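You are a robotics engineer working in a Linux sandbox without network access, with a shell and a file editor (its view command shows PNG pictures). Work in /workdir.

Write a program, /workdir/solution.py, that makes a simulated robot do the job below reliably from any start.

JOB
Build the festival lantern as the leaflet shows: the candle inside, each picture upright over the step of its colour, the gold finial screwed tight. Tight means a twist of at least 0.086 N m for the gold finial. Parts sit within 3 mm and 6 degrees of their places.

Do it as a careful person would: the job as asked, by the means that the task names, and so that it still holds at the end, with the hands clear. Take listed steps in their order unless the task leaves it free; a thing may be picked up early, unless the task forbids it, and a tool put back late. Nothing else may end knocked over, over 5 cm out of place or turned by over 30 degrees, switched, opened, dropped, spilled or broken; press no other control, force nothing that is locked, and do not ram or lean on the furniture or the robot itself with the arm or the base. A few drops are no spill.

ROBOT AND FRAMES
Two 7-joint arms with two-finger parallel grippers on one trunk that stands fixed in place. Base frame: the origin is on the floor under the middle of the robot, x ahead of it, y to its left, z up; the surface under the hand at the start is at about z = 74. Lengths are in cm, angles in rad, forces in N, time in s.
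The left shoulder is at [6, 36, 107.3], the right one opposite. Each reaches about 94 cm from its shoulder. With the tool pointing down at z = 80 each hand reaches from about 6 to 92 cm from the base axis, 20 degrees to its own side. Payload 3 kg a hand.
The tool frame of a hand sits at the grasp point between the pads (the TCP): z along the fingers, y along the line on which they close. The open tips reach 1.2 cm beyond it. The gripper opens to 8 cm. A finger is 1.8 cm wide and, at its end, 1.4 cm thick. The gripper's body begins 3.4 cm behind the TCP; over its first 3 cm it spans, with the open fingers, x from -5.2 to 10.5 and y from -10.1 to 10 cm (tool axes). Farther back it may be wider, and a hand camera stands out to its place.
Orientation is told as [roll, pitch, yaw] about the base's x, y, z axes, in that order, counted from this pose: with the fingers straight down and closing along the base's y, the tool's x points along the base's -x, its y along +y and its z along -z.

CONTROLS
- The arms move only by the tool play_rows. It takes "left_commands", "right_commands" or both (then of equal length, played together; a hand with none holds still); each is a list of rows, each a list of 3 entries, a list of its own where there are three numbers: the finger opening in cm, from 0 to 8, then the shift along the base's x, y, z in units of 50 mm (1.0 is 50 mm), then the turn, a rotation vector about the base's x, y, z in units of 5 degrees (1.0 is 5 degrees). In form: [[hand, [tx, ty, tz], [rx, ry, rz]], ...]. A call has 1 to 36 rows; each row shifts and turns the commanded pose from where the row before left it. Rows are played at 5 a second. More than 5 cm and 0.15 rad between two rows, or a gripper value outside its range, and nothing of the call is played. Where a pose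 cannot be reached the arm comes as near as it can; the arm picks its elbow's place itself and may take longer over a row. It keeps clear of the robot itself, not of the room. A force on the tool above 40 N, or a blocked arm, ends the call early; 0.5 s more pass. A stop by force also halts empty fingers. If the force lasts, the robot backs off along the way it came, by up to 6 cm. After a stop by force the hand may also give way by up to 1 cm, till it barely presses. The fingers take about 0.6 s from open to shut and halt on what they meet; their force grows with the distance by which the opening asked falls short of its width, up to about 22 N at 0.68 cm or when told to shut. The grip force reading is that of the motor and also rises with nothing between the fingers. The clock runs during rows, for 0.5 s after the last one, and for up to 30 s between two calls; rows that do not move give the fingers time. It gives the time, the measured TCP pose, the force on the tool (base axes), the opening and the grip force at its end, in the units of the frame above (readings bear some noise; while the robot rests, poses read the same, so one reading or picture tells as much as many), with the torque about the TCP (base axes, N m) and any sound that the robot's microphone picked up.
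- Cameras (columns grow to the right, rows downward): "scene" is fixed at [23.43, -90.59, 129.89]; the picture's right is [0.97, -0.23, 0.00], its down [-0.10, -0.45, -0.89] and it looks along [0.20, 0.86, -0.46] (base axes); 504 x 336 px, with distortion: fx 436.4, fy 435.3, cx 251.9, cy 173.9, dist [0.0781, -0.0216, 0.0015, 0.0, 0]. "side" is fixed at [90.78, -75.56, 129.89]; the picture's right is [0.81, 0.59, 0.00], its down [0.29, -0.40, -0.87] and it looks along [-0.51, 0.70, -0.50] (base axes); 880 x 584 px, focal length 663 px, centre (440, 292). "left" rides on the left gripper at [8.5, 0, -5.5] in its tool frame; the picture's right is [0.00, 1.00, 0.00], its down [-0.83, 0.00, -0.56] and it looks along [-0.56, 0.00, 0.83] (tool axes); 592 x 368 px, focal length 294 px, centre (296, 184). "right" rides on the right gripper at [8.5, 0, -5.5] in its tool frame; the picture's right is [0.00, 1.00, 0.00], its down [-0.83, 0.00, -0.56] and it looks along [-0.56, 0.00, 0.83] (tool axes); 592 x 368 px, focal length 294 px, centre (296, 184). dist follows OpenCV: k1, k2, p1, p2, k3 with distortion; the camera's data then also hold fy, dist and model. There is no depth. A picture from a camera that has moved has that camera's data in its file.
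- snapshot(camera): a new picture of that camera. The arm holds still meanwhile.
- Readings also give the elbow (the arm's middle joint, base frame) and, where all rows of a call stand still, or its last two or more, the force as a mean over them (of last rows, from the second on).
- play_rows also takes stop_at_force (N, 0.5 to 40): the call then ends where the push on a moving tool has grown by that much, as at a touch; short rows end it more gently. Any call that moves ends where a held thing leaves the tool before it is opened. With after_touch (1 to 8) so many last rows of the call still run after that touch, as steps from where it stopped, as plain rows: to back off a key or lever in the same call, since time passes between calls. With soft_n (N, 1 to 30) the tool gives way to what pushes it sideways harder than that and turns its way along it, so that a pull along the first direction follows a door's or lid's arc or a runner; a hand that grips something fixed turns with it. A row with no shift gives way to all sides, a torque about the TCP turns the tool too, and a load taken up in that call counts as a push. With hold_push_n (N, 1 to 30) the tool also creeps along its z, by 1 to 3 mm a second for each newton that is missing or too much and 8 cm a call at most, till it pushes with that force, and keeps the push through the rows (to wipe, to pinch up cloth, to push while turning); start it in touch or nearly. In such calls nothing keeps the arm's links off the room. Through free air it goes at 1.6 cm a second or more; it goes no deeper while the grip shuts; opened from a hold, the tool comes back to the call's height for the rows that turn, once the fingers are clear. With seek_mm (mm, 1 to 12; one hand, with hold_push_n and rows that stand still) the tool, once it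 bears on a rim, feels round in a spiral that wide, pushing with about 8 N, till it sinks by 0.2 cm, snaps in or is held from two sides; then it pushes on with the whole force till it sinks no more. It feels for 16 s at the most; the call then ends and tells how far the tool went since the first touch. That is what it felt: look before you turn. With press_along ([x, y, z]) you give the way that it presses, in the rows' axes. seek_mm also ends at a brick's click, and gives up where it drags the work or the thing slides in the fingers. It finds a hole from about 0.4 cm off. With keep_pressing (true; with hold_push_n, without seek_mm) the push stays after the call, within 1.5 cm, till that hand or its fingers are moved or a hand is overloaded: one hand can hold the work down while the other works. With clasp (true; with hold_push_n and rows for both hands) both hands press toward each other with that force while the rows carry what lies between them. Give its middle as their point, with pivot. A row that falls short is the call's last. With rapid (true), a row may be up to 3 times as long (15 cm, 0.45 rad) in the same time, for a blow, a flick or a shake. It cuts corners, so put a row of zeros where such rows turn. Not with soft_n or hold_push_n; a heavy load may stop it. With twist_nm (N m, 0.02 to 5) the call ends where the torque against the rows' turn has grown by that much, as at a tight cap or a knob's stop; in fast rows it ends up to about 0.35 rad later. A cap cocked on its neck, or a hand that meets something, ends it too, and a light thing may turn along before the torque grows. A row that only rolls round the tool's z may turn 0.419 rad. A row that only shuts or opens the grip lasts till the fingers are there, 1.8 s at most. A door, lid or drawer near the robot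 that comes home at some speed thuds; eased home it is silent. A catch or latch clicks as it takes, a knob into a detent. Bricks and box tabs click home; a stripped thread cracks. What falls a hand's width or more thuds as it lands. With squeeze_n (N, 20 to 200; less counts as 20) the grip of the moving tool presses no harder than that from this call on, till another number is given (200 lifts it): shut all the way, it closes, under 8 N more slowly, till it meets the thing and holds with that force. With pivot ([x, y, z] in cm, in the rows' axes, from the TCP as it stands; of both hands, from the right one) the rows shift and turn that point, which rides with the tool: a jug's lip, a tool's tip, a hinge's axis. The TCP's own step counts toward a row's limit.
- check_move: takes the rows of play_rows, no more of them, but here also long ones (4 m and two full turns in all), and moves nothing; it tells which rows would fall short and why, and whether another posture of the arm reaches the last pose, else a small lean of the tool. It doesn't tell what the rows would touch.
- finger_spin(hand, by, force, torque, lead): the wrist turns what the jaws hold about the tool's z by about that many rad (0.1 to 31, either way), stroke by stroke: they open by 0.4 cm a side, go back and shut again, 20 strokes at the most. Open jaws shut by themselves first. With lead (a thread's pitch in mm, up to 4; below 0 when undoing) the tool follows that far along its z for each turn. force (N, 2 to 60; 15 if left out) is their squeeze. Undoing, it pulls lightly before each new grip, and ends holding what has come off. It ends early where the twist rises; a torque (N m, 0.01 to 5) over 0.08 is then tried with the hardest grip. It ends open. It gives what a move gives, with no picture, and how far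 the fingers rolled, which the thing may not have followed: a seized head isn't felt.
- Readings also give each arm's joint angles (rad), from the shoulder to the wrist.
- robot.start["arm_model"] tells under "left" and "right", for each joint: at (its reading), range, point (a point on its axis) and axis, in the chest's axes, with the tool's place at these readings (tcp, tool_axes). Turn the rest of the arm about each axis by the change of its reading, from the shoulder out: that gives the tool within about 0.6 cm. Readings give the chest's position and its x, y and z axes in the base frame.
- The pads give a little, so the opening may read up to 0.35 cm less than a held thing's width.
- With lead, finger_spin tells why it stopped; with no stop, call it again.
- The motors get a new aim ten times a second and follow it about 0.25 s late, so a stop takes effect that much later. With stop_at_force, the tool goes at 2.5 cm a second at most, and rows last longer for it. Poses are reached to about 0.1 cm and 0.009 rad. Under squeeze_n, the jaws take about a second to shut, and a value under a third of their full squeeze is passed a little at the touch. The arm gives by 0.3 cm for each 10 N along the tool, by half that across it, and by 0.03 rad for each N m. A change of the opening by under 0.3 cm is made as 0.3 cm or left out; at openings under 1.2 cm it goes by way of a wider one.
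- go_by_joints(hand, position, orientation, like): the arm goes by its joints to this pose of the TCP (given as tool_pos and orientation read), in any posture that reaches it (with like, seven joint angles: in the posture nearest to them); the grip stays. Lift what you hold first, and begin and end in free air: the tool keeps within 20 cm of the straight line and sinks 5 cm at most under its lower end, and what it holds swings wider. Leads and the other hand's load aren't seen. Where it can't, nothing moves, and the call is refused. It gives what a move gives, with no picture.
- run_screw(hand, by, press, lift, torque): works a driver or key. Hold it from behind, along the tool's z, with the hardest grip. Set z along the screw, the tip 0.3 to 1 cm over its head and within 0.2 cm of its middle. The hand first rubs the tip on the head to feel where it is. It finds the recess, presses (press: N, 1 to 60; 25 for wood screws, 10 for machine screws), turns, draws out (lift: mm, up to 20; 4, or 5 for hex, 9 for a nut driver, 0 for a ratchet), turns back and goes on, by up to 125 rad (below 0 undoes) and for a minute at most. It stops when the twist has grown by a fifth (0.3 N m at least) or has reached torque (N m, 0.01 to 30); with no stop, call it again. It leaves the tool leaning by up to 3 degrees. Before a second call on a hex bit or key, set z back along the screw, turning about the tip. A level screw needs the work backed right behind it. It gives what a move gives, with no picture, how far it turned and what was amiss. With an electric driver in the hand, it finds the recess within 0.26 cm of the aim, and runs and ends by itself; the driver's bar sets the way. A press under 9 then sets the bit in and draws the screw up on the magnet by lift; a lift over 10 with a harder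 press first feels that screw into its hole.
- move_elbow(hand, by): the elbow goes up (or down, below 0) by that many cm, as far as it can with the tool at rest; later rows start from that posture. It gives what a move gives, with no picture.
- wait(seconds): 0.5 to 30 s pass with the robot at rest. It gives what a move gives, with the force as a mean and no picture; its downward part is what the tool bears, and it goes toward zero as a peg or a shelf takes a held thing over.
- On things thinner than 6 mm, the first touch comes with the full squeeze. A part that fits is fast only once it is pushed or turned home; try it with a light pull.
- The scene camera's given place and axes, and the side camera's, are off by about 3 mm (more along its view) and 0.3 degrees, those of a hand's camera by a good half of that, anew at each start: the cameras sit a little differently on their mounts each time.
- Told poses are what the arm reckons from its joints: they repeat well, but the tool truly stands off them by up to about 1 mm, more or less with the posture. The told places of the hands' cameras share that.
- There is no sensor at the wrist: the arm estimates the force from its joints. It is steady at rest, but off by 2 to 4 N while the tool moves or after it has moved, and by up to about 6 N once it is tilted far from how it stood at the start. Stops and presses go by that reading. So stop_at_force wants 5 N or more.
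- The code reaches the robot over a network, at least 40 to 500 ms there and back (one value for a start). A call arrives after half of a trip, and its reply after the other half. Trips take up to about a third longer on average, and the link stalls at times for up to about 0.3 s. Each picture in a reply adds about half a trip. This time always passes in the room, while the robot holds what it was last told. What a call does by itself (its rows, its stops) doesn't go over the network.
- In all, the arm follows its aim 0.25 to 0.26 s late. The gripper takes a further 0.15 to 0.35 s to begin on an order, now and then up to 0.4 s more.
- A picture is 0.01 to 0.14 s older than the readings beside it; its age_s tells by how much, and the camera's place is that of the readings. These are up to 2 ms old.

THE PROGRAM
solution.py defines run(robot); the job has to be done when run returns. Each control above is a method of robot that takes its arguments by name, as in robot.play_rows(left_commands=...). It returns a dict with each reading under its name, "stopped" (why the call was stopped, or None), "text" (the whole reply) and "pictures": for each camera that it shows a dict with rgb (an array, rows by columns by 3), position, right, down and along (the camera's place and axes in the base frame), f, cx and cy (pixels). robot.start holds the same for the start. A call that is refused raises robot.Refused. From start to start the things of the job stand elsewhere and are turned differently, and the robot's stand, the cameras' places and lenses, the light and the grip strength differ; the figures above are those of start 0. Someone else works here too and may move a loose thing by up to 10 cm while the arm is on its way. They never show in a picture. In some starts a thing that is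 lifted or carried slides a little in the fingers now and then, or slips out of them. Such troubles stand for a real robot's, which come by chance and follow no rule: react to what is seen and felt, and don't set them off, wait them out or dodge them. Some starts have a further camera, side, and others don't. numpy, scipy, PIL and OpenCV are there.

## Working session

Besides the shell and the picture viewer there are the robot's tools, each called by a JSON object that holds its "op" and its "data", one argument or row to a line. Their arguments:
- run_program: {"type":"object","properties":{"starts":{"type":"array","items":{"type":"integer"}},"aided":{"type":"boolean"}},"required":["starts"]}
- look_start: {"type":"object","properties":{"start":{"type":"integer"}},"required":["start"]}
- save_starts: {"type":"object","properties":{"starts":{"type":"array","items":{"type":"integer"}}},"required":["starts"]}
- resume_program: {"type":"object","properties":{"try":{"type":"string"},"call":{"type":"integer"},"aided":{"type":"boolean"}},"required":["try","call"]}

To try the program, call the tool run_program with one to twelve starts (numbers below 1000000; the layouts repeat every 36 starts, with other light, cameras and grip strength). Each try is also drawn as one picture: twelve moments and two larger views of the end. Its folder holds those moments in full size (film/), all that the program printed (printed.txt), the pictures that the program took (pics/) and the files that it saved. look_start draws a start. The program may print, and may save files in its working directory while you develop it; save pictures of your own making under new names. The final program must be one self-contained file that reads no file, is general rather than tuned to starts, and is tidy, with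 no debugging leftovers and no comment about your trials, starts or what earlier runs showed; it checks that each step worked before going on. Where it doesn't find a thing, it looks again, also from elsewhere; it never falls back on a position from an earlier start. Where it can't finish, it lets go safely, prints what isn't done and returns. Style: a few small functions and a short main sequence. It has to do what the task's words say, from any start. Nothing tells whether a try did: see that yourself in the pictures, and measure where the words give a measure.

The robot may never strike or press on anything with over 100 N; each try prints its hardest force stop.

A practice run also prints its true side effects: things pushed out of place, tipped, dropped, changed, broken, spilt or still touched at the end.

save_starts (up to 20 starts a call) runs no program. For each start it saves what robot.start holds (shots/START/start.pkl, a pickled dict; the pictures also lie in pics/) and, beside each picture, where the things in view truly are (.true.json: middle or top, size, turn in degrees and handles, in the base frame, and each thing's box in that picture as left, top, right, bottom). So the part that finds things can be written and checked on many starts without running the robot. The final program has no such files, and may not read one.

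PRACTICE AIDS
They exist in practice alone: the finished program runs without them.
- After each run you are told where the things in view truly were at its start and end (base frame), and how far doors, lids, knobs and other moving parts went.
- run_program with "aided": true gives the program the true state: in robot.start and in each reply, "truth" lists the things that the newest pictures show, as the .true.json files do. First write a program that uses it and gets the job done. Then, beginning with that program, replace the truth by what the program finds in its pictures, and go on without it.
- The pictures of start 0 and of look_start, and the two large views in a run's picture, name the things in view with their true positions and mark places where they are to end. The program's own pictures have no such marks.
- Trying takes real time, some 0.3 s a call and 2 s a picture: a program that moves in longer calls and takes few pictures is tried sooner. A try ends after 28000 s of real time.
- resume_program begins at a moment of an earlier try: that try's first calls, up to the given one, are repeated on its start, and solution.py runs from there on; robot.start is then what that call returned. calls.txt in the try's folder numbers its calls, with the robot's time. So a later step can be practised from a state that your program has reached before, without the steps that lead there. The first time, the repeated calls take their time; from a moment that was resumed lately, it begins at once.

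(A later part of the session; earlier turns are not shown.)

```bash
cd /workdir && cat src/2*.py
```

```text
# ---------------------------------------------------------------- seeing

DOWN = np.diag([-1.0, 1.0, -1.0, 1.0])  # the tool with its fingers straight down
MOUNT = np.array([[0, -0.8271, -0.5621, 8.5], [1, 0, 0, 0], [0, -0.5621, 0.8271, -5.5], [0, 0, 0, 1]])
COLOURS = {  # hue and its spread in degrees, range of saturation, least brightness
    'red': (3, 17, 0.37, 1, 0.08), 'orange': (28, 10, 0.45, 1, 0.2), 'gold': (45, 15, 0.42, 1, 0.12),
    'yellow': (56, 12, 0.4, 1, 0.2), 'blue': (217, 20, 0.3, 1, 0.1), 'purple': (272, 24, 0.25, 1, 0.12),
    'cream': (65, 42, 0.085, 0.4, 0.3), 'green': (152, 22, 0.25, 1, 0.1)}
CELL = 0.5  # of the grid on which parts are looked for
BOARD_TINT = np.array([0.62, 1, 0.82])


def colour_masks(image):
    hue, saturation, value = cv2.split(cv2.cvtColor(cv2.GaussianBlur(image, (0, 0), 0.7) / 255, cv2.COLOR_RGB2HSV))
    return {name: np.float32((abs(wrap(hue - mean, 360)) < spread) & (saturation > pale)
                             & (saturation <= rich) & (value > dark))
            for name, (mean, spread, pale, rich, dark) in COLOURS.items()}


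def without_cast(image):
    """Balances the colours on the green board, where enough of it shows."""
    board = image[colour_masks(image)['green'] > 0] + 1
    if len(board) < 3000:
        return image
    return image * np.float32(np.clip(BOARD_TINT / np.median(board / board[:, 1:2], axis=0), 0.88, 1.12))


def finger_solids(gap):
    tip = box('finger', (-0.95, 0.95), (gap / 2 - 0.05, gap / 2 + 1.6), (-0.7, 1.05))[0][1]
    root = box('finger', (-1.25, 1.25), (gap / 2 + 0.6, gap / 2 + 2.9), (-3.4, -2.2))[0][1]
    return around([('finger', tip), ('finger', np.vstack([tip[tip[:, 2] < 0], root]))], 2)


class View:
    """A picture from a hand, with the camera's pose and a mask for each colour."""

    def __init__(self, picture, gap, correction):
        axes = np.column_stack([picture[key] for key in ('right', 'down', 'along')])
        self.told = pose(picture['position'], Rotation.from_matrix(axes).as_rotvec())
        self.camera = self.told @ correction
        self.tool = self.told @ inv(MOUNT)
        self.focal = picture['f']
        self.centre = np.array([picture['cx'], picture['cy']]) - 0.5
        self.image = np.asarray(picture['rgb'], np.float32)
        self.masks = colour_masks(without_cast(self.image))
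        self.clear = np.zeros(self.image.shape[:2], np.float32)
        self.clear[3:-3, 3:-3] = 1
        self.blank(self.clear, [put(self.tool, corners) for _, corners in finger_solids(gap)])

    def blank(self, mask, solids, margin=1):
        for corners in solids:
            outline = cv2.convexHull(np.int32(self.project(corners).round()))
            cv2.fillConvexPoly(mask, outline, 0)
            cv2.polylines(mask, [outline], True, 0, margin)

    def without(self, parts):
        """Gives the view with the colours of these parts rubbed out."""
        view = copy(self)
        view.masks = {hue: mask.copy() for hue, mask in self.masks.items()}
        for part in parts:
            for hue in set(part.shape.colours) & set(COLOURS):
                solids = [put(part.pose, corners) for colour, corners in part.shape.solids if colour == hue]
                for mask in {'gold': ('gold', 'yellow'), 'yellow': ('gold', 'yellow')}.get(hue, [hue]):
                    view.blank(view.masks[mask], solids, 5)
        return view

    def patches_of(self, part, others):
        """Gives the view with a panel's picture painted over in its colour, and blind where other parts show."""
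        view = copy(self)
        view.masks = {hue: self.masks[hue].copy() for hue in set(part.shape.hues) & set(COLOURS)}
        for mask in view.masks.values() if part.thin else ():
            for outline in cv2.findContours(np.uint8(mask), cv2.RETR_EXTERNAL, cv2.CHAIN_APPROX_SIMPLE)[0]:
                cv2.fillConvexPoly(mask, cv2.convexHull(outline), 1)
        free = self.clear.copy()
        self.blank(free, [put(other.pose, corners) for other in others for _, corners in other.shape.solids])
        view.clear = self.clear * np.max([free, *view.masks.values()], axis=0)
        return view

    def project(self, points):
        return self.pixels_of(put(inv(self.camera), points))

    def pixels_of(self, local):
        return local[..., :2] / np.maximum(local[..., 2:], 0.5) * self.focal + self.centre

    def far_points(self, pixels):
        return put(self.camera, np.insert((pixels - self.centre) / self.focal, 2, 1, axis=-1) * 100)


def sample(image, pixels):
    return cv2.remap(image, np.float32(pixels), None, cv2.INTER_LINEAR, borderMode=cv2.BORDER_REPLICATE)


def visible_edges(view, part, scene, creases):
    """Gives a part's edge points that show in a view, their pixels and their outward normals."""
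    shape, eye = part.shape, view.camera[:3, 3]
    index = shape.edges_facing(put(inv(part.pose), eye), creases)
    points = put(part.pose, shape.points[index])
    pixels = view.project(points)
    along = view.project(points + 0.01 * shape.tangents[index] @ part.pose[:3, :3].T) - pixels
    normals = along[:, ::-1] * (1, -1) / (norm(along, axis=1, keepdims=True) + 1e-12)
    outward = pixels - view.project(put(part.pose, shape.centres[index]))
    normals *= np.sign((normals * outward).sum(1, keepdims=True))
    shows = sample(view.clear, pixels[None])[0] > 0.99
    if part.racked and tilt_of(part.pose) < 0.3:
        shows &= points[:, 2] > RACK
    for thing in {part, *scene}:
        shows[shows] = ~thing.hides(eye, points[shows])
        if not creases:
            beside = view.far_points(pixels[shows] + 2.5 * normals[shows])
            shows[shows] = ~thing.hides(eye, beside, shape.hues[index[shows]])
    if not creases:
        shows &= np.isin(shape.hues[index], list(COLOURS))
    return index[shows], pixels[shows], normals[shows]


def nearest_edges(view, part, scene, stage):
    """Looks across each edge for where the part's colour ends, or else for a step in the picture.

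    Gives the edge points, their normals, and the places found along these (NaN for none),
    both scaled so that a miss of 1 is the stage's whole reach.
    """
    by_colour, width, reach = stage
    reach = max(reach, min(30, width * view.focal / norm(part.middle() - view.camera[:3, 3])))
    index, pixels, normals = visible_edges(view, part, scene, not by_colour)
    if not len(index):
        return np.zeros((0, 3)), normals, np.zeros(0)
    steps = np.arange(-reach - 1.5, reach + 1.6, 0.5)
    lines = pixels[:, None] + steps[:, None] * normals[:, None]
    if by_colour:
        hues = part.shape.hues[index]
        profile = sum(sample(view.masks[hue], lines) * (hues == hue)[:, None] for hue in set(hues))
        slope, least = profile[:, :-3] - profile[:, 3:], 0.5
    else:
        along = normals[:, None, ::-1] * (1, -1)
        profile = sum(sample(view.image, lines + k * along) for k in (-1.2, 0, 1.2)) / 3
        slope, least = norm(profile[:, 3:] - profile[:, :-3], axis=2), 8
    before, at, after = slope[:, :-2], slope[:, 1:-1], slope[:, 2:]
    peaks = (at >= before) & (at > after) & (at > least) & (at > 0.25 * at.max(1, keepdims=True))
    peaks &= sample(view.clear, lines)[:, 2:-3] > 0.99
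    offsets = steps[1:-4] + 0.75 + 0.25 * (before - after) / np.minimum(before - 2 * at + after, -1e-6)
    offsets = np.where(peaks, offsets, np.inf)
    best = offsets[np.arange(len(index)), abs(offsets).argmin(1)]
    places = np.where(np.isfinite(best), best + (pixels * normals).sum(1), np.nan)
    return part.shape.points[index], normals / reach, places / reach


def misses(views, edges, frame, swell=0):
    """Gives how far each edge point is off if its part stands at frame and shows swell pixels too wide."""
    return np.concatenate([(view.project(put(frame, points)) * normals).sum(1) + swell * norm(normals, axis=1) - places
                           for view, (points, normals, places) in zip(views, edges)])


def settle(errors_of, change):
    """Finds the change, in units of its spread, that best removes the errors, outliers aside."""
    def residuals(change):
        errors = 4 * errors_of(change)
        errors = errors[np.isfinite(errors)]
        return np.r_[np.sign(errors) * np.sqrt(np.log1p(errors ** 2) * min(1, 100 / (len(errors) + 1))), change]

    return least_squares(residuals, change, method='lm', ftol=1e-4).x


OUTLINE = ((True, 0.9, 8), (True, 0.5, 5), (True, 0.25, 3.5))  # by colour, reach in cm, least reach in pixels
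CREASES = ((False, 0.9, 8), (False, 0.4, 5))
DETAIL = ((False, 0, 4), (False, 0, 2.5), (False, 0, 1.5))


def fit(part, views, scene, spread, stages=OUTLINE + DETAIL, expected=None, pivot=None):
    """Moves a part onto its edges in the views.

    spread tells how far it may be from its expected pose, along its axes and turned about the pivot.
    """
    expected = part.pose if expected is None else expected
    about = expected @ (pose(part.shape.middle) if pivot is None else pivot)
    local, change = inv(about) @ expected, np.zeros(7)

    def placed(change):
        return about @ pose(*(change[:6] * spread).reshape(2, 3)) @ local

    for stage in stages:
        edges = [nearest_edges(view, part, scene, stage) for view in views]
        change = settle(lambda change: misses(views, edges, placed(change), 0.3 * change[6]), change)
        part.pose = placed(change)


def outline_match(part, views, scene, stage=(True, 0.16, 3)):
    """Gives the share of the part's outline that shows where it should, and how long that outline is."""
    edges = [nearest_edges(view, part, scene, stage) for view in views]
    errors = misses(views, edges, part.pose)
    return (abs(errors) < 0.75).sum() / (len(errors) + 5), len(errors)


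def find_correction(view, gap):
    """Works out from the outer edges of the dark finger pads how the camera truly sits on its hand."""
    grey = np.log(cv2.GaussianBlur(view.image.mean(2), (0, 0), 0.7) + 5)
    edge = np.vstack([np.linspace((0.84, 0.935, -0.39), (0.84, 0.935, 0.73), 12),
                      np.linspace((0.63, 0.825, -0.56), (-0.69, 0.825, -0.56), 12)]) + (0, gap / 2, 0)
    points = put(inv(MOUNT), np.vstack([edge, edge * (1, -1, 1)]))
    outward, best = np.sign(points[:, :1]) * (1.2, 0), np.zeros(3)
    for step in (0.045, 0.006):
        shifts = best + step * np.mgrid[-15:16, -15:16, -15:16].reshape(3, -1).T
        pixels = view.pixels_of(points - shifts[:, None])
        best = shifts[(sample(grey, pixels + outward) - sample(grey, pixels - outward)).sum(1).argmax()]
    return pose(best)


def probes(part, count=40):
    """Gives points just inside a part and points beside it, their hues, and +1 or -1 for which."""
    random, shape = np.random.default_rng(0), part.shape
    index = random.choice(np.flatnonzero(np.isin(shape.hues, list(COLOURS))), count)
    inside = shape.points[index] + np.clip(0.5 * (shape.centres - shape.points)[index], -0.4, 0.4)
    angles, axes = np.arange(count) * 2 * np.pi / count, [0, 2 if part.thin else 1]
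    ways = np.c_[np.cos(angles), np.sin(angles)]
    ways /= abs(ways).max(1, keepdims=True)
    beside, half = inside.copy(), (shape.high - shape.middle)[axes]
    beside[:, axes] = shape.middle[axes] + ways * (half + 0.9)
    if part.thin:
        inside[:, axes] = shape.middle[axes] + ways * (half - np.resize((0.5, 1.5), (count, 1)))
    return np.vstack([inside, beside]), np.tile(shape.hues[index], 2), np.repeat([1, -1], count)


def colours_at(views, points, hues):
    """Gives for each point how many views show it at all, and how many show it in each of the hues."""
    counts = 0
    for view in views:
        pixels = view.project(points).reshape(len(points), -1, 2)
        counts = counts + np.array([sample(mask * view.clear, pixels) for mask in (1, *map(view.masks.get, hues))])
    return counts.reshape(-1, *points.shape[:-1])


def colour_match(part, views):
    """Tells how well the part's colours show at its pose, and not beside it."""
    points, hues, signs = probes(part)
    hues, index = np.unique(hues, return_inverse=True)
    counts = colours_at(views, put(part.pose, points), hues)
    return np.choose(index, counts[1:]) @ signs / (1 + len(points) / 4 + counts[0].sum() / 2)


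def likely_poses(part, views, stances, low, high, count):
    """Gives the few distinct poses, shifted from a stance by between low and high, at which the part's colours show best."""
    points, hues, signs = probes(part)
    hues, index = np.unique(hues, return_inverse=True)
    cells = np.int32([put(stance, points) / CELL + 0.5 for stance in stances] + np.array(1000)) - 1000
    first, size = cells.min((0, 1)), np.int32(np.subtract(high, low) / CELL) + 1
    grid = np.moveaxis(np.indices(size + cells.max((0, 1)) - first), 0, -1)
    counts = colours_at(views, (grid + first) * CELL + low, hues)
    stride = 2 if len(stances) > 100 else 1
    shares = sliding_window_view(counts[1:] / (counts[0] + 0.5), size, (1, 2, 3))[..., ::stride, ::stride, ::stride]
    ranked = []
    for stance, probed in zip(stances, cells - first):
        scores = np.tensordot(np.float32(signs), shares[(index, *probed.T)], 1)
        for k in np.argpartition(-scores.ravel(), 30)[:30]:
            ranked.append((scores.flat[k], low + np.multiply(np.unravel_index(k, scores.shape), stride * CELL), stance))
    poses = []
    for _, shift, stance in sorted(ranked, key=lambda entry: -entry[0])[:1000]:
        frame = pose(shift) @ stance
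        if len(poses) < count and all(norm((frame - other)[:3]) > 1.2 for other in poses):
            poses.append(frame)
    return poses


def stances_of(part, upset):
    """Gives the ways in which a part stands on the board, or if it is upset, stands, leans or lies on the table."""
    count = 1 if part.turns == ROUND else 24 // part.turns
    stances = [spin(k * np.pi / 12) for k in range(count)]
    if upset:
        yaws = np.arange(0, 6.2, np.pi / (6 if part.turns == ROUND else 12))
        skews = np.arange(6 if part.thin else 1) * np.pi / 6
        stances += [spin(yaw) @ roll(tilt) @ pitch(skew) for yaw, tilt, skew in product(yaws, part.tilts, skews)]
    return [part.resting(stance, TABLE if upset else BOARD) for stance in stances]


def spread_of(slack, upset):
    """Gives how far a loose part may be off a guess that is good to about slack."""
    return np.array([slack, slack, 0.7, 0.2, 0.2, 0.2] if upset else [slack, slack, 0.07, 0.004, 0.004, 0.2])


def search(part, views, scene, near=None):
    """Finds a part near a point, or anywhere on the table, and gives how well it matches (0 to 2)."""
    low, high = ((16, -52), (88, 54)) if near is None else (near[:2] - 11, near[:2] + 11)
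    others = [other for other in scene if other is not part]
    rest = [view.without(others) for view in views]
    patches = [view.patches_of(part, others) for view in rest]
    results, known = [], [] if part.pose is None else [part.pose]
    upward = sum(frame[:3, 2] for frame in known) + np.array([0, 0, 0.3])
    for upset in (False, True):
        guesses = likely_poses(part, patches, stances_of(part, upset), (*low, 0), (*high, 4 * upset), 3 + 5 * upset)
        for part.pose in known + guesses:
            fit(part, rest, scene, spread_of(1, upset), OUTLINE + OUTLINE[-1:])
            results.append((outline_match(part, rest, scene)[0] + colour_match(part, patches) - 0.05 * upset, part.pose, upset))
        score, part.pose, upset = max(results, key=lambda result: result[0])
        if score > 1.25 and near is None and part.turns != ROUND:
            break
    part.pose = max((part.pose @ end for end in part.ends), key=lambda frame: frame[:3, 2] @ upward)
    fit(part, views, scene, spread_of(0.2, upset), DETAIL)
    return score


def find_top(panel, views, scene):
    """Turns a panel's frame round if its cut corners, which mark its foot, show at the other end."""
    bulges, before = [], panel.pose
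    for panel.pose in (before @ end for end in panel.ends):
        edges = [nearest_edges(view, panel, scene, (True, 0.3, 3)) for view in views]
        errors, heights = misses(views, edges, panel.pose), np.concatenate([edge[0][:, 2] for edge in edges])
        at_cuts = errors[(abs(heights - 0.2) < 0.15) & np.isfinite(errors)]
        bulges.append(abs(np.nanmedian(errors) - np.median(at_cuts)) if len(at_cuts) > 8 else 0.14)
    panel.pose = before @ panel.ends[int(bulges[0] > bulges[1] + 0.06)]


def find_board(board, views):
    """Lays the board over the green that the views show, and gives the share of its outline that matches."""
    grid = np.dstack(np.meshgrid(np.arange(10, 100, 0.5), np.arange(-60, 65, 0.5), BOARD))
    green = sum(sample((view.masks['green'] - 0.4) * view.clear, view.project(grid)) for view in views)
    cover = cv2.blur(green.clip(-0.4, 0.4), tuple(np.int32(4 * board.shape.high[:2])))
    board.pose = pose(grid.reshape(-1, 3)[cover.argmax()])
    for stages in (OUTLINE[:1] * 3, OUTLINE):
        fit(board, views, [], spread_of(1, False), stages)
    return outline_match(board, views, [], (True, 0.4, 4))[0]
```

```bash
cd /workdir && cat src/3*.py
```

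```text
# ---------------------------------------------------------------- moving

class Arm:
    """One arm with its gripper and camera."""

    def __init__(self, robot, side):
        self.robot, self.side, self.readings = robot, side, robot.start
        self.sign = 1 if side == 'left' else -1
        self.model = robot.start['arm_model'][side]
        self.chest = pose(robot.start['chest position'], turn_of(np.transpose(robot.start['chest axes'])))
        self.shoulder = put(self.chest, self.model['point'][1])
        self.opening = 8.0
        self.correction = np.eye(4)  # from the camera's told pose to its true one
        self.load = self.source = None  # the part in the fingers, and where it was taken
        self.grasp = self.hold = None  # the tool's pose in its frame as meant, and its pose in the tool's as seen

    def read(self, name):
        return np.array(self.readings[f'{self.side}_{name}'])

    def tool(self):
        turn = Rotation.from_euler('xyz', self.read('orientation')).as_rotvec()
        return pose(self.read('tool_pos'), turn) @ DOWN

    def coordinates(self, tool):
        """Gives position, lean and yaw, the yaw unwound as the wrist can take it."""
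        lean, yaw = lean_and_yaw(tool @ DOWN)
        easy = self.easy_yaw(tool[:3, 3])
        return np.r_[tool[:3, 3], lean, easy + wrap(yaw - easy)]

    def easy_yaw(self, point):
        x, y, _ = point - self.shoulder
        return np.arctan2(y, x) - self.sign * np.pi / 4

    def tool_at(self, angles):
        frame, model = self.chest, self.model
        for point, axis, angle in zip(np.array(model['point']), np.array(model['axis']), angles - model['at']):
            turned = pose(turn=axis * angle)
            frame = frame @ pose(point - put(turned, point)) @ turned
        return frame @ pose(model['tcp'], turn_of(np.transpose(model['tool_axes'])))

    def posture(self, tool):
        """Gives the joint angles that reach a pose with the elbow straight up."""
        def errors(angles):
            miss = inv(tool) @ self.tool_at(angles)
            return np.r_[miss[:3, 3], 30 * turn_of(miss), 3 * angles[2]]

        x, y, _ = tool[:3, 3] - self.shoulder
        first, limits = -self.sign * np.arctan2(y, x), np.transpose(self.model['range'])
        guess = np.clip((first, 0, 0, 2, 0, 1.1, first + self.sign * self.coordinates(tool)[6]), *limits)
        return least_squares(errors, guess, bounds=limits, ftol=1e-4).x


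    def waypoints(self, path, step, turn_step=0.12):
        frames = [path[0]]
        for a, b in zip(map(self.coordinates, path), map(self.coordinates, path[1:])):
            turn = norm(b[3:6] - a[3:6]) + abs(b[6] - a[6])
            count = int(np.ceil(max(norm(b[:3] - a[:3]) / step, turn / turn_step, 1e-6)))
            frames += [pose(c[:3], c[3:6]) @ spin(c[6]) @ DOWN for c in np.linspace(a, b, count + 1)[1:]]
        return frames

    def rows(self, path, *steps):
        frames = self.waypoints(path, *steps)
        return [[self.opening, list((b - a)[:3, 3] / 5), list(np.degrees(turn_of(b @ inv(a))) / 5)]
                for a, b in zip(frames, frames[1:])]

    def strain(self, tool):
        """Rates how awkward a pose is for the arm; above about 15 it is hardly in reach."""
        stretch = norm(self.wrist(tool) - self.shoulder)
        twist = self.coordinates(tool)[6] - self.easy_yaw(tool[:3, 3])
        excess = ((stretch - 62) / 2.2, (28 - stretch) / 3, (22 - stretch) * 2, (twist / 1.5) ** 2,
                  tilt_of(tool @ DOWN) / 0.4, (-self.sign * (tool[1, 3] + 3) - 4) / 8)
        return (np.maximum(excess, 0) ** 2).sum()

    def wrist(self, tool):
        """Gives the middle of the wrist, which stands off the tool's axis toward the shoulder."""
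        flange = put(tool, (0, 0, -20.7))
        aside = np.cross(np.cross(tool[:3, 2], self.shoulder - flange), tool[:3, 2])
        return flange + 8.8 * aside / norm(aside)



    def note(self, readings):
        """Keeps new readings, and makes sure that what was held is still there."""
        self.readings = readings
        if self.load and self.read('finger_gap') < max(self.load.width - 0.6, 0.1):
            part, self.load = self.load, None
            part.pose = self.tool() @ self.hold
            raise Setback(f'the {part.name} left the fingers')

    def play(self, rows, **options):
        """Plays the rows and tells whether they ran to their end."""
        for k in range(0, len(rows), 36):
            self.note(self.robot.play_rows(**{f'{self.side}_commands': rows[k:k + 36]}, **options))
            if self.readings['stopped']:
                return False
        return True

    def move(self, *path, step=4.0, start=None, **options):
        return self.play(self.rows([self.tool() if start is None else start, *path], step), **options)

    def can_follow(self, *path):
        rows = self.rows([self.tool(), *path], 30, 0.7)
        return 'short' not in self.robot.check_move(**{f'{self.side}_commands': rows})['text']

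    def straighten(self):
        """Brings the elbow back up, with the tool in its place, if it has drifted out to the side."""
        tool = self.tool()
        across = np.cross(self.wrist(tool) - self.shoulder, (0, 0, 1))
        if abs((self.read('elbow') - self.shoulder) @ across) > 5 * norm(across):
            with suppress(self.robot.Refused):
                self.note(self.robot.go_by_joints(
                    hand=self.side, position=self.read('tool_pos').tolist(),
                    orientation=self.read('orientation').tolist(), like=self.posture(tool).tolist()))

    def grip(self, opening):
        self.opening = opening
        self.play([[opening, [0, 0, 0], [0, 0, 0]]] * 2)

    def drag(self, *path):
        """Goes down till the fingertips press on something, and slides it along a level path."""
        self.move(up(-5) @ self.tool(), step=0.2, stop_at_force=6)
        self.play([[self.opening, [0, 0, 0], [0, 0, 0]]] * 4, hold_push_n=10)
        self.play(self.rows(path, 0.4, 0.05), hold_push_n=10)
        self.move(up(4) @ self.tool(), step=1)

    def screw(self, twist):
        """Turns what stands between the fingers clockwise, stroke by stroke; gives why it stopped, if it did."""
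        self.readings = self.robot.finger_spin(hand=self.side, by=25, force=15, torque=twist, lead=1)
        return self.readings['stopped']

    def look(self):
        picture = self.robot.snapshot(camera=self.side)['pictures'][self.side]
        return View(picture, float(self.read('finger_gap')), self.correction)

    def calibrate(self):
        self.correction = find_correction(self.look(), float(self.read('finger_gap')))


def camera_at(point, yaw, slant):
    """Gives the tool pose that puts the camera at point, its view slant off the vertical."""
    tool = spin(yaw) @ pitch(np.arcsin(-MOUNT[0, 2]) - slant) @ DOWN
    return pose(point - tool[:3, :3] @ MOUNT[:3, 3]) @ tool


def hand_boxes(opening):
    """Gives boxes (lowest and highest corner) that hold the hand, in the tool's frame."""
    half = opening / 2
    return np.array([[(-1, half, -1), (1, half + 1.45, 1.2)], [(-1, -half - 1.45, -1), (1, -half, 1.2)],
                     [(-1.2, half, -3.4), (1.2, half + 2.7, -1)], [(-1.2, -half - 2.7, -3.4), (1.2, -half, -1)],
                     [(-3.1, -10.2, -12), (3.1, 10.2, -3.4)], [(-5.2, -1.8, -12), (10.5, 1.8, -3.5)],
                     [(-7, -7, -32), (7, 7, -12)]])


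class Room:
    """What a hand has to keep clear of: points on the edges of things, and balls (x, y, z, radius) for the rest."""
    WALL = np.array([(0, 1052, 15, 1000)])  # on the board's left, as near as it may be
    LEAFLET = np.array([(22.5 + 0.73 * z, y, z, 2) for y in range(-8, 52, 3) for z in range(0, 26, 3)])

    def __init__(self, board, things, arms):
        self.board = board
        self.points = np.vstack([put(thing.pose, thing.shape.wire) for thing in (board, *things)])
        bounds = np.vstack([self.WALL, self.LEAFLET])
        feet = [(*arm.shoulder[:2], z, 7.5) for arm in arms for z in np.linspace(TABLE, arm.shoulder[2], 9)]
        self.balls = np.vstack([np.c_[put(board.pose, bounds[:, :3]), bounds[:, 3]], feet])

    def floor(self, points):
        """Gives the height of the board or the table under each point."""
        over = abs(put(inv(self.board.pose), points)) < self.board.shape.high
        return np.where(over[..., 0] & over[..., 1], BOARD, TABLE)

    def tipped(self, hinge, width, length):
        """Gives how the frame at a lying panel's rim comes to stand once a finger presses on the panel near it."""
        if tilt_of(hinge) > 0.45:
            return hinge
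        corners = put(hinge, list(product((-width / 2, width / 2), (0, length), [0])))
        corners[:, 2] = self.floor(corners)
        under = put(inv(hinge), self.points)
        under = under[(abs(under - (0, length / 2, -2.5)) < (width / 2, length / 2, 3)).all(1)]
        faces = ConvexHull(np.vstack([under, put(inv(hinge), corners), (0, length / 2, -20)])).equations
        faces, finger = faces[faces[:, 2] > 0.7], np.array([0, length - 7.3, 0])
        x, y, _, depth = max(faces / faces[:, 2:3], key=lambda face: face[:3] @ finger + face[3])
        return hinge @ pose(finger - (0, 0, y * finger[1] + depth), (-y, x, 0)) @ pose(-finger)

    def headroom(self, arm, tool, boxes):
        """Gives the least distance from the wrist and from boxes that ride on the tool to the things and the floor."""
        corners, wrist = put(tool, np.where(CUBE[:, None], boxes[:, 1], boxes[:, 0])), arm.wrist(tool)
        near = self.points[((self.points > corners.min((0, 1)) - 2) & (self.points < corners.max((0, 1)) + 8)).all(1)]
        return min(distances(put(inv(tool), near), boxes).min(initial=9), (corners[..., 2] - self.floor(corners)).min(),
                   norm(near - wrist, axis=1).min(initial=wrist[2] - BOARD) - 7.5)

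    def effort(self, arm, tools, opening):
        """Rates how awkward and how cramped these poses are; infinite if one of them won't do."""
        strain, boxes, gap = max(map(arm.strain, tools)), hand_boxes(opening), np.inf
        for tool in tools:
            if strain > 25 or gap < 0.2:
                break
            to_balls = distances(put(inv(tool), self.balls[:, :3]), boxes) - self.balls[:, 3]
            gap = min(gap, self.headroom(arm, tool, boxes), to_balls.min())
        return np.inf if strain > 25 or gap < 0.2 else strain + 4 * max(1.2 - gap, 0)


CUBE = np.array(list(product((False, True), repeat=3)))


def distances(points, boxes):
    """Gives the distance from each point to the nearest of the boxes."""
    outside = np.maximum(np.maximum(boxes[:, :1] - points, points - boxes[:, 1:]), 0)
    return np.sqrt(np.einsum('bpk,bpk->bp', outside, outside).min(0))
```

```bash
cd /workdir && sed -n 1,345p src/4*.py
```

```text
# ---------------------------------------------------------------- the job

TRIES = 10
TWIST = 0.15  # N m, safely over the 0.086 that count as tight
HOVER = 0.6  # how far above its first contact a part is lined up
FIRM = np.array([0.2, 0.2, 0.08, 0.003, 0.003, 0.03])  # spread of a part that stands in the lantern
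LEANING = np.array([0.08, 0.08, 0.03, 0.01, 0.01, 0.04])  # spread of a post about its foot
GRIPPED = np.array([0.15, 0.08, 0.3, 0.008, 0.012, 0.008])  # spread of a part in the fingers
PITCHES = (0, -0.13, 0.13, -0.26, 0.26, -0.42, 0.42)  # of the hand against the part's axis
BITE = 1.75  # how far a finger reaches past the rim of a panel that it levers up
LOOKOUTS = (((-17, 19, 0, 0.1), (-9, 19, 0, 0.5)),  # x and y from the plinth, yaw and slant of the left camera
            ((-10, 32, -QUARTER, 0.45), (10, 20, -QUARTER, 0.45)),
            ((-16, 12, 0, 0.4), (3, 30, -1.2, 0.35)))


def backed(tool, distance):
    return tool @ up(-distance)


def at_height(tool, height):
    return up(max(height - tool[2, 3], 0)) @ tool


def apart(a, b):
    """Gives the distance and the angle between two poses."""
    return norm((a - b)[:3, 3]), norm(turn_of(inv(a) @ b))


def between(path, step):
    """Gives poses along a path of level poses, at most step apart."""
    poses = path[:1]
    for a, b in zip(path, path[1:]):
        shift, turn = (b - a)[:3, 3], turn_of(inv(a) @ b)
        count = 1 + int(max(norm(shift), 6 * norm(turn)) / step)
        poses += [pose(shift * k) @ a @ pose(turn=turn * k) for k in np.arange(1, count + 1) / count]
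    return poses


def variants(part):
    return [spin(2 * np.pi * k / part.turns) for k in range(part.turns)]


def clear_of_palm(part, grasp):
    return backed(grasp, max(-2.8 - put(inv(grasp), part.shape.corners)[:, 2].min(), 0))


def grasp_of(part, angle, aside=0):
    """Gives the tool's pose in the part's frame, pitched by angle."""
    height = part.grip + (2.7 if part.thin else 0.7) * abs(np.sin(angle))
    return clear_of_palm(part, pose((aside, 0, height)) @ pitch(angle) @ DOWN)


def ways_to(part, places):
    """Gives the grasps that bring a standing part to one of the places, each with its goals and a cost."""
    goals = [place @ turn for place in places for turn in variants(part)]
    return [(grasp_of(part, angle, aside), goals, 15 * abs(angle) + 3 * abs(aside))
            for aside in ((0, -2.3, 2.3) if part.thin else (0,)) for angle in PITCHES]


def ways_to_rack(panel, slots):
    """Gives grasps all round a panel's rim, with the goals at which it stands in a slot, at best upright."""
    ways, inner = [], panel.shape.high - panel.shape.middle - 1.3
    for x, z, angle in product(*[(-1, -0.5, 0, 0.5, 1)] * 2, np.arange(16) * np.pi / 8):
        grasp = clear_of_palm(panel, pose(panel.shape.middle + inner * (x, 0, z)) @ pitch(angle) @ DOWN)
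        rim = (abs(grasp[:3, 3] - panel.shape.middle) - inner)[::2].max()
        for quarters in (0, 1, -1, 2):
            stance = panel.resting(pitch(quarters * QUARTER), 0)
            if max(abs(x), abs(z)) == 1 and -0.1 < rim < 0.6 and tilt_of(stance @ grasp @ DOWN) < 0.8:
                ways.append((grasp, [slot @ turn @ stance for slot in slots for turn in variants(panel)], 30 * abs(quarters)))
    return ways


def ways_upright(part, spots):
    """Gives the grasps for a lying part, each with the goals at which it stands or falls upright and a cost."""
    ways, long = [], part.name == 'post'
    for end, waist, lean, side in product(part.ends, part.waists, (0.8, 0.6, 0.4, 0.2, 0), (0, np.pi)):
        angle = tilt_of(part.pose @ end) - lean
        grasp = pose((-max(1.8 - part.shape.high[0], 0), 0, waist)) @ pitch(-angle) @ spin(side) @ DOWN
        tilt = 0 if long else max(angle - (0.8 if side else 0.43), 0)
        stance = part.resting(pitch(tilt), 0)
        stance = up(max(1.7 - (stance @ grasp)[2, 3], 0)) @ stance @ inv(end)
        goals = [spot @ spin(k * np.pi / 6) @ stance for spot in spots for k in range(12)]
        ways.append((end @ grasp, goals, 25 * tilt + 3 * tilt_of(end)))
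    return ways


def face_of(panel):
    """Gives the frame in the middle of a lying panel with z up and y toward its top."""
    return spin(np.pi * (panel.pose[2, 1] > 0)) @ pose(panel.shape.middle) @ roll(QUARTER)


def hinge_of(panel, rim):
    """Gives the frame under a lying panel's rim (0 is its foot) with y across the panel, and the size along x and y."""
    width, length = np.roll((panel.shape.high - panel.shape.low)[::2], rim)
    return face_of(panel) @ spin(rim * QUARTER) @ pose((0, -length / 2, -panel.width / 2)), width, length


def levering(panel, place, room, rim, side):
    """Gives the openings and tool poses that take up a lying panel.

    One finger presses near the rim and so tips the panel; the other gets behind the raised rim.
    The jaws then close step by step while the hand swings the panel up about the low one.
    """
    hinge, width, length = hinge_of(panel, rim)
    hinge, thickness = room.tipped(place @ hinge, width, length), panel.width
    slope = np.arctan2(hinge[2, 1], hinge[2, 2])
    first = max(0.26, slope - 0.15)
    gaps = [*np.arange((thickness + BITE * np.cos(first)) / np.sin(first), thickness, -0.33), thickness]
    path = []
    for gap in gaps:
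        angle = np.arctan2(BITE, gap) + np.arcsin(thickness / np.hypot(BITE, gap))
        rise = angle - first - (0.3 + slope - first) * min((angle - first) / 0.75, 1)
        edge = hinge @ roll(rise) @ pose((0, length, 0))
        path.append((gap, edge @ roll(-angle) @ pose((0, -gap / 2, 1.2 - BITE)) @ spin(side) @ DOWN))
    return path if 0.15 < slope < 1.2 and abs(hinge[2, 0]) < 0.25 else []


def brinks(board, panel):
    """Gives the poses in which a panel juts over the board's edge far enough to be tipped, each with that rim."""
    half = board.shape.high
    edges = ([(half[0], y, QUARTER) for y in range(-30, 31, 2)] + [(-half[0], y, -QUARTER) for y in range(-30, 31, 2)]
             + [(x, -half[1], 0) for x in (-2, 0, 2)])
    for (x, y, yaw), rim in product(edges, range(4)):
        hinge, _, length = hinge_of(panel, rim)
        if rim % 2 or yaw >= 0:  # little of the table is left on the robot's side
            yield board.pose @ pose((x, y, 0)) @ spin(yaw) @ pose((0, -0.37 * length, 0)) @ inv(hinge), rim


def tidy_pose(part):
    """Stands a part that is nearly upright straight, and turns a leaning round one so that a grasp is level."""
    lean, yaw = lean_and_yaw(part.pose)
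    if norm(lean) < (0.08 if part.turns == ROUND else 0.025):
        lean = np.zeros(3)
    if part.turns == ROUND and lean.any():
        yaw += wrap(np.arctan2(-lean[0], lean[1]) - yaw, 2 * np.pi / part.turns)
    part.pose = pose(part.middle(), lean) @ spin(yaw) @ pose(-part.shape.middle)


class Job:
    def __init__(self, robot):
        self.robot = robot
        self.arms = [Arm(robot, 'left'), Arm(robot, 'right')]
        self.board, self.plinth, self.parts = make_kit()
        self.lookouts = cycle(LOOKOUTS)
        self.tried = Counter()  # how often each part was gone for by each arm in each way
        self.tight = False

    def scene(self):
        return [part for part in (self.plinth, *self.parts) if part.pose is not None]

    def built(self):
        return [self.plinth, *(part for part in self.parts if part.seated)]

    def lantern(self):
        return Part('lantern', joined(*self.built()), pose=self.plinth.pose)

    # ------------------------------------------------------------ getting about

    def room(self, *skip):
        return Room(self.board, [part for part in self.scene() if part not in skip], self.arms)

    def park(self, but=None):
        """Takes the arms out of the way."""
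        for arm in self.arms:
            spot = pose((48, 42 * arm.sign - 4, 117)) @ DOWN
            if arm is not but and apart(arm.tool(), spot)[0] > 2:
                self.cross(arm, spot)

    def travel(self, arm, goal):
        self.park(but=arm)
        self.cross(arm, goal)

    def reach(self, arm, goal):
        self.travel(arm, goal)
        if apart(arm.tool(), goal)[0] > 1:
            raise Setback(f'the {arm.side} arm falls short of its aim')

    def route(self, arm, goal):
        """Gives the ends of the lowest safe way across to above the goal."""
        start, boxes = arm.tool(), hand_boxes(8)
        if self.board.pose is None:
            return start, goal
        if arm.load:
            held = put(arm.hold, arm.load.shape.corners)
            boxes = np.vstack([boxes, [[held.min(0), held.max(0)]]])
        room = self.room(arm.load)
        for height in [*np.arange(goal[2, 3], 116, 1.5), 116]:
            leg = at_height(start, height), at_height(goal, height)
            if all(room.headroom(arm, tool, boxes) > 1.8 for tool in arm.waypoints(leg, 2, 0.2)):
                break
        return leg

    def cross(self, arm, goal):
        """Goes up, across, and down to the goal."""
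        leg, step = self.route(arm, goal), 3 if arm.load else 4
        arrived = arm.move(*leg, step=step)
        arm.straighten()
        if not arrived or (apart(arm.tool(), goal)[0] > 0.4 and not arm.move(goal, step=step)):
            raise Setback(f'the {arm.side} arm was stopped on its way')

    # ------------------------------------------------------------ finding things

    def survey(self):
        """Looks over the table, each time from other spots, and finds the lantern and the loose parts."""
        views = []
        centre = (55, 0) if self.plinth.pose is None else self.plinth.pose[:2, 3]
        for arm, (x, y, yaw, slant) in product(self.arms, next(self.lookouts)):
            spot = np.clip(centre[0] + x, 34, 72), np.clip(centre[1] + y * arm.sign, -44, 36), 118
            arm.opening = 8
            self.travel(arm, camera_at(spot, yaw * arm.sign, slant))
            views.append(arm.look())
        if self.board.pose is None and find_board(self.board, views) < 0.3:
            self.board.pose = None
            raise Setback('the board is not to be seen')
        lantern = self.lantern()
        if search(lantern, views, []) < 0.7:
            raise Setback('the lantern is not to be seen')
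        for part in self.built():
            part.pose = lantern.pose @ part.seat
        for part in self.built()[1:]:
            share, length = outline_match(part, views, self.built(), (True, 0.4, 4))
            part.seated = share > 0.3 or length < 30
        loose = [part for part in self.parts if not part.seated]
        for part in sorted(loose, key=lambda part: -part.shape.high[:2].min()):
            known = part.pose
            part.seated = part is loose[0] and self.sits(part, views)
            if not part.seated:
                part.pose = known
                if search(part, views, self.scene()) < 0.9:
                    part.pose = known
        self.pair_posts()

    def pair_posts(self):
        """Gives each free corner the standing post that is as far to the left among the others."""
        posts = [part for part in self.scene() if part.name == 'post' and part.home is None]
        places = sorted((post.pose for post in posts), key=lambda place: place[1, 3])
        for post, place in zip(sorted(posts, key=lambda post: self.seat_of(post)[1, 3]), places):
            post.pose = place

    def free_spots(self, part):
        """Gives a few bare spots on the board, with room round them and not far from the part."""
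        spots = put(self.board.pose, np.mgrid[-12:13:2, -32:33:2, :1].reshape(3, -1).T)
        points = self.room(part).points
        room = norm(spots[:, None, :2] - points[points[:, 2] > BOARD + 0.1, :2], axis=2).min(1)
        order = 0.08 * norm(spots - part.middle(), axis=1) - room.clip(0, 6 + part.shape.high[0])
        chosen = []
        for spot in spots[np.argsort(order)]:
            if len(chosen) < 4 and all(norm(spot - other) > 7 for other in chosen):
                chosen.append(spot)
        return [pose(spot) for spot in chosen]

    def free_slots(self, panel):
        points = np.vstack([put(part.pose, part.shape.wire) for part in self.scene() if part is not panel])
        slots = [self.board.pose @ slot for slot in SLOTS]
        return [slot for slot in slots if not (abs(put(inv(slot), points)[:, :2]) < (4.6, 1)).all(1).any()]

    def look_from_two_sides(self, arm, hover):
        room, views = self.room(), []
        asides = {y: up(2) @ hover @ pose((0, y * arm.sign, 0)) for y in (-7, 7, -4, 4)}
        best = min(asides, key=lambda y: room.effort(arm, [asides[y]], 8) - abs(y))
        for tool in (asides[best], hover):
            self.travel(arm, tool)
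            views.append(arm.look())
        return views

    def look_for(self, arm, part, hover):
        """Measures a loose part from beside and from where the hand hovers, and gives the views."""
        before, views = part.pose, self.look_from_two_sides(arm, hover)
        if search(part, views, self.scene(), part.middle()) < 0.9:
            part.pose = None
            raise Setback(f'the {part.name} is not where it was')
        tidy_pose(part)
        part.pose = min((part.pose @ turn for turn in variants(part)), key=lambda frame: apart(frame, before)[1])
        return views

    def locate(self, arm, part, hover):
        """Measures a loose part and tells whether it is as was thought."""
        before = part.pose
        self.look_for(arm, part, hover)
        distance, angle = apart(part.pose, before)
        return distance < 0.8 and angle < (0.1 if part.lies() else 0.3)

    def inspect(self, panel):
        """Looks at the face of a panel that has been astray, to learn how it lies and which end is its top."""
        room, options = self.room(), []
        for arm, yaw, slant, distance in product(self.arms, np.arange(12) * np.pi / 6, (0.1, 0.4, 0.7), (21, 27)):
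            along = (camera_at(np.zeros(3), yaw, slant) @ MOUNT)[:3, 2]
            tool = camera_at(panel.middle() - distance * along, yaw, slant)
            options.append((room.effort(arm, [tool], 8) + distance / 3 - 15 * abs(along @ panel.pose[:3, 1]), arm, tool))
        _, arm, tool = min(options, key=lambda option: option[0])
        arm.opening = 8
        views = self.look_for(arm, panel, tool)
        find_top(panel, views, self.scene())
        fit(self.board, views, self.scene(), (0.3, 0.3, 0.02, 0.001, 0.001, 0.004), OUTLINE[-1:] + DETAIL)

    def measure_lantern(self, view, part):
        """Makes sure that the lantern is still there, and updates its pose and that of what the part rests on."""
        lantern, built = self.lantern(), self.built()
        rest = [other for other in self.scene() if other not in built]
        fit(lantern, [view], rest, FIRM)
        share, length = outline_match(lantern, [view], rest)
        if share < 0.5 and length > 40:
            raise Setback('the lantern is not where it was')
        if part.covers and any(arm.load for arm in self.arms):
            return
        change = lantern.pose @ inv(self.plinth.pose)
        for other in built:
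            other.pose = change @ other.pose
        for other in part.rests_on:
            spread = LEANING if other.name == 'post' else FIRM
            if outline_match(other, [view], self.scene())[1] > 15:
                fit(other, [view], self.scene(), spread, OUTLINE[-2:] + DETAIL, lantern.pose @ other.seat, np.eye(4))
                if outline_match(other, [view], self.scene())[0] < 0.35:
                    raise Setback(f'a {other.name} is out of its place')

    def seat_of(self, part):
        """Gives where the part belongs, going by the tops of what it rests on."""
        seat = self.plinth.pose @ part.seat
        if not part.rests_on:
            return seat
        tops = [pyramid('', (1, other.shape.high[2]))[0][1] for other in part.rests_on]
        meant = np.vstack([put(self.plinth.pose @ other.seat, top) for other, top in zip(part.rests_on, tops)])
        found = np.vstack([put(other.pose, top) for other, top in zip(part.rests_on, tops)])
        a, b = meant - meant.mean(0), found - found.mean(0)
        angle = np.arctan2(np.cross(a, b)[:, 2].sum(), (a * b)[:, :2].sum())
        return pose(found.mean(0)) @ spin(angle) @ pose(-meant.mean(0)) @ seat

    def sits(self, part, views):
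        """Tells whether the views show the part in its seat, or somewhere on its thread."""
        play = part.thread / 2
        part.pose = seat = up(play) @ self.seat_of(part)
        fit(part, views, self.scene(), (0.15, 0.15, 0.15 + play, 0.02, 0.02, 0.05))
        x, y, z = part.middle() - put(seat, part.shape.middle)
        share, length = outline_match(part, views, self.scene())
        if length < 20:  # blue on blue
            share = outline_match(part, views, self.scene(), (False, 0, 1))[0] - 0.1
        return norm((x, y, max(abs(z) - play, 0))) < 0.3 and apart(seat, part.pose)[1] < 0.09 and share > 0.5

    # ------------------------------------------------------------ taking things

    def plan(self, part, ways):
        """Chooses an arm, a grasp and one of its goals, if any will do, and turns the part's frame to suit the grasp."""
        options, room = [], self.room(part)
```

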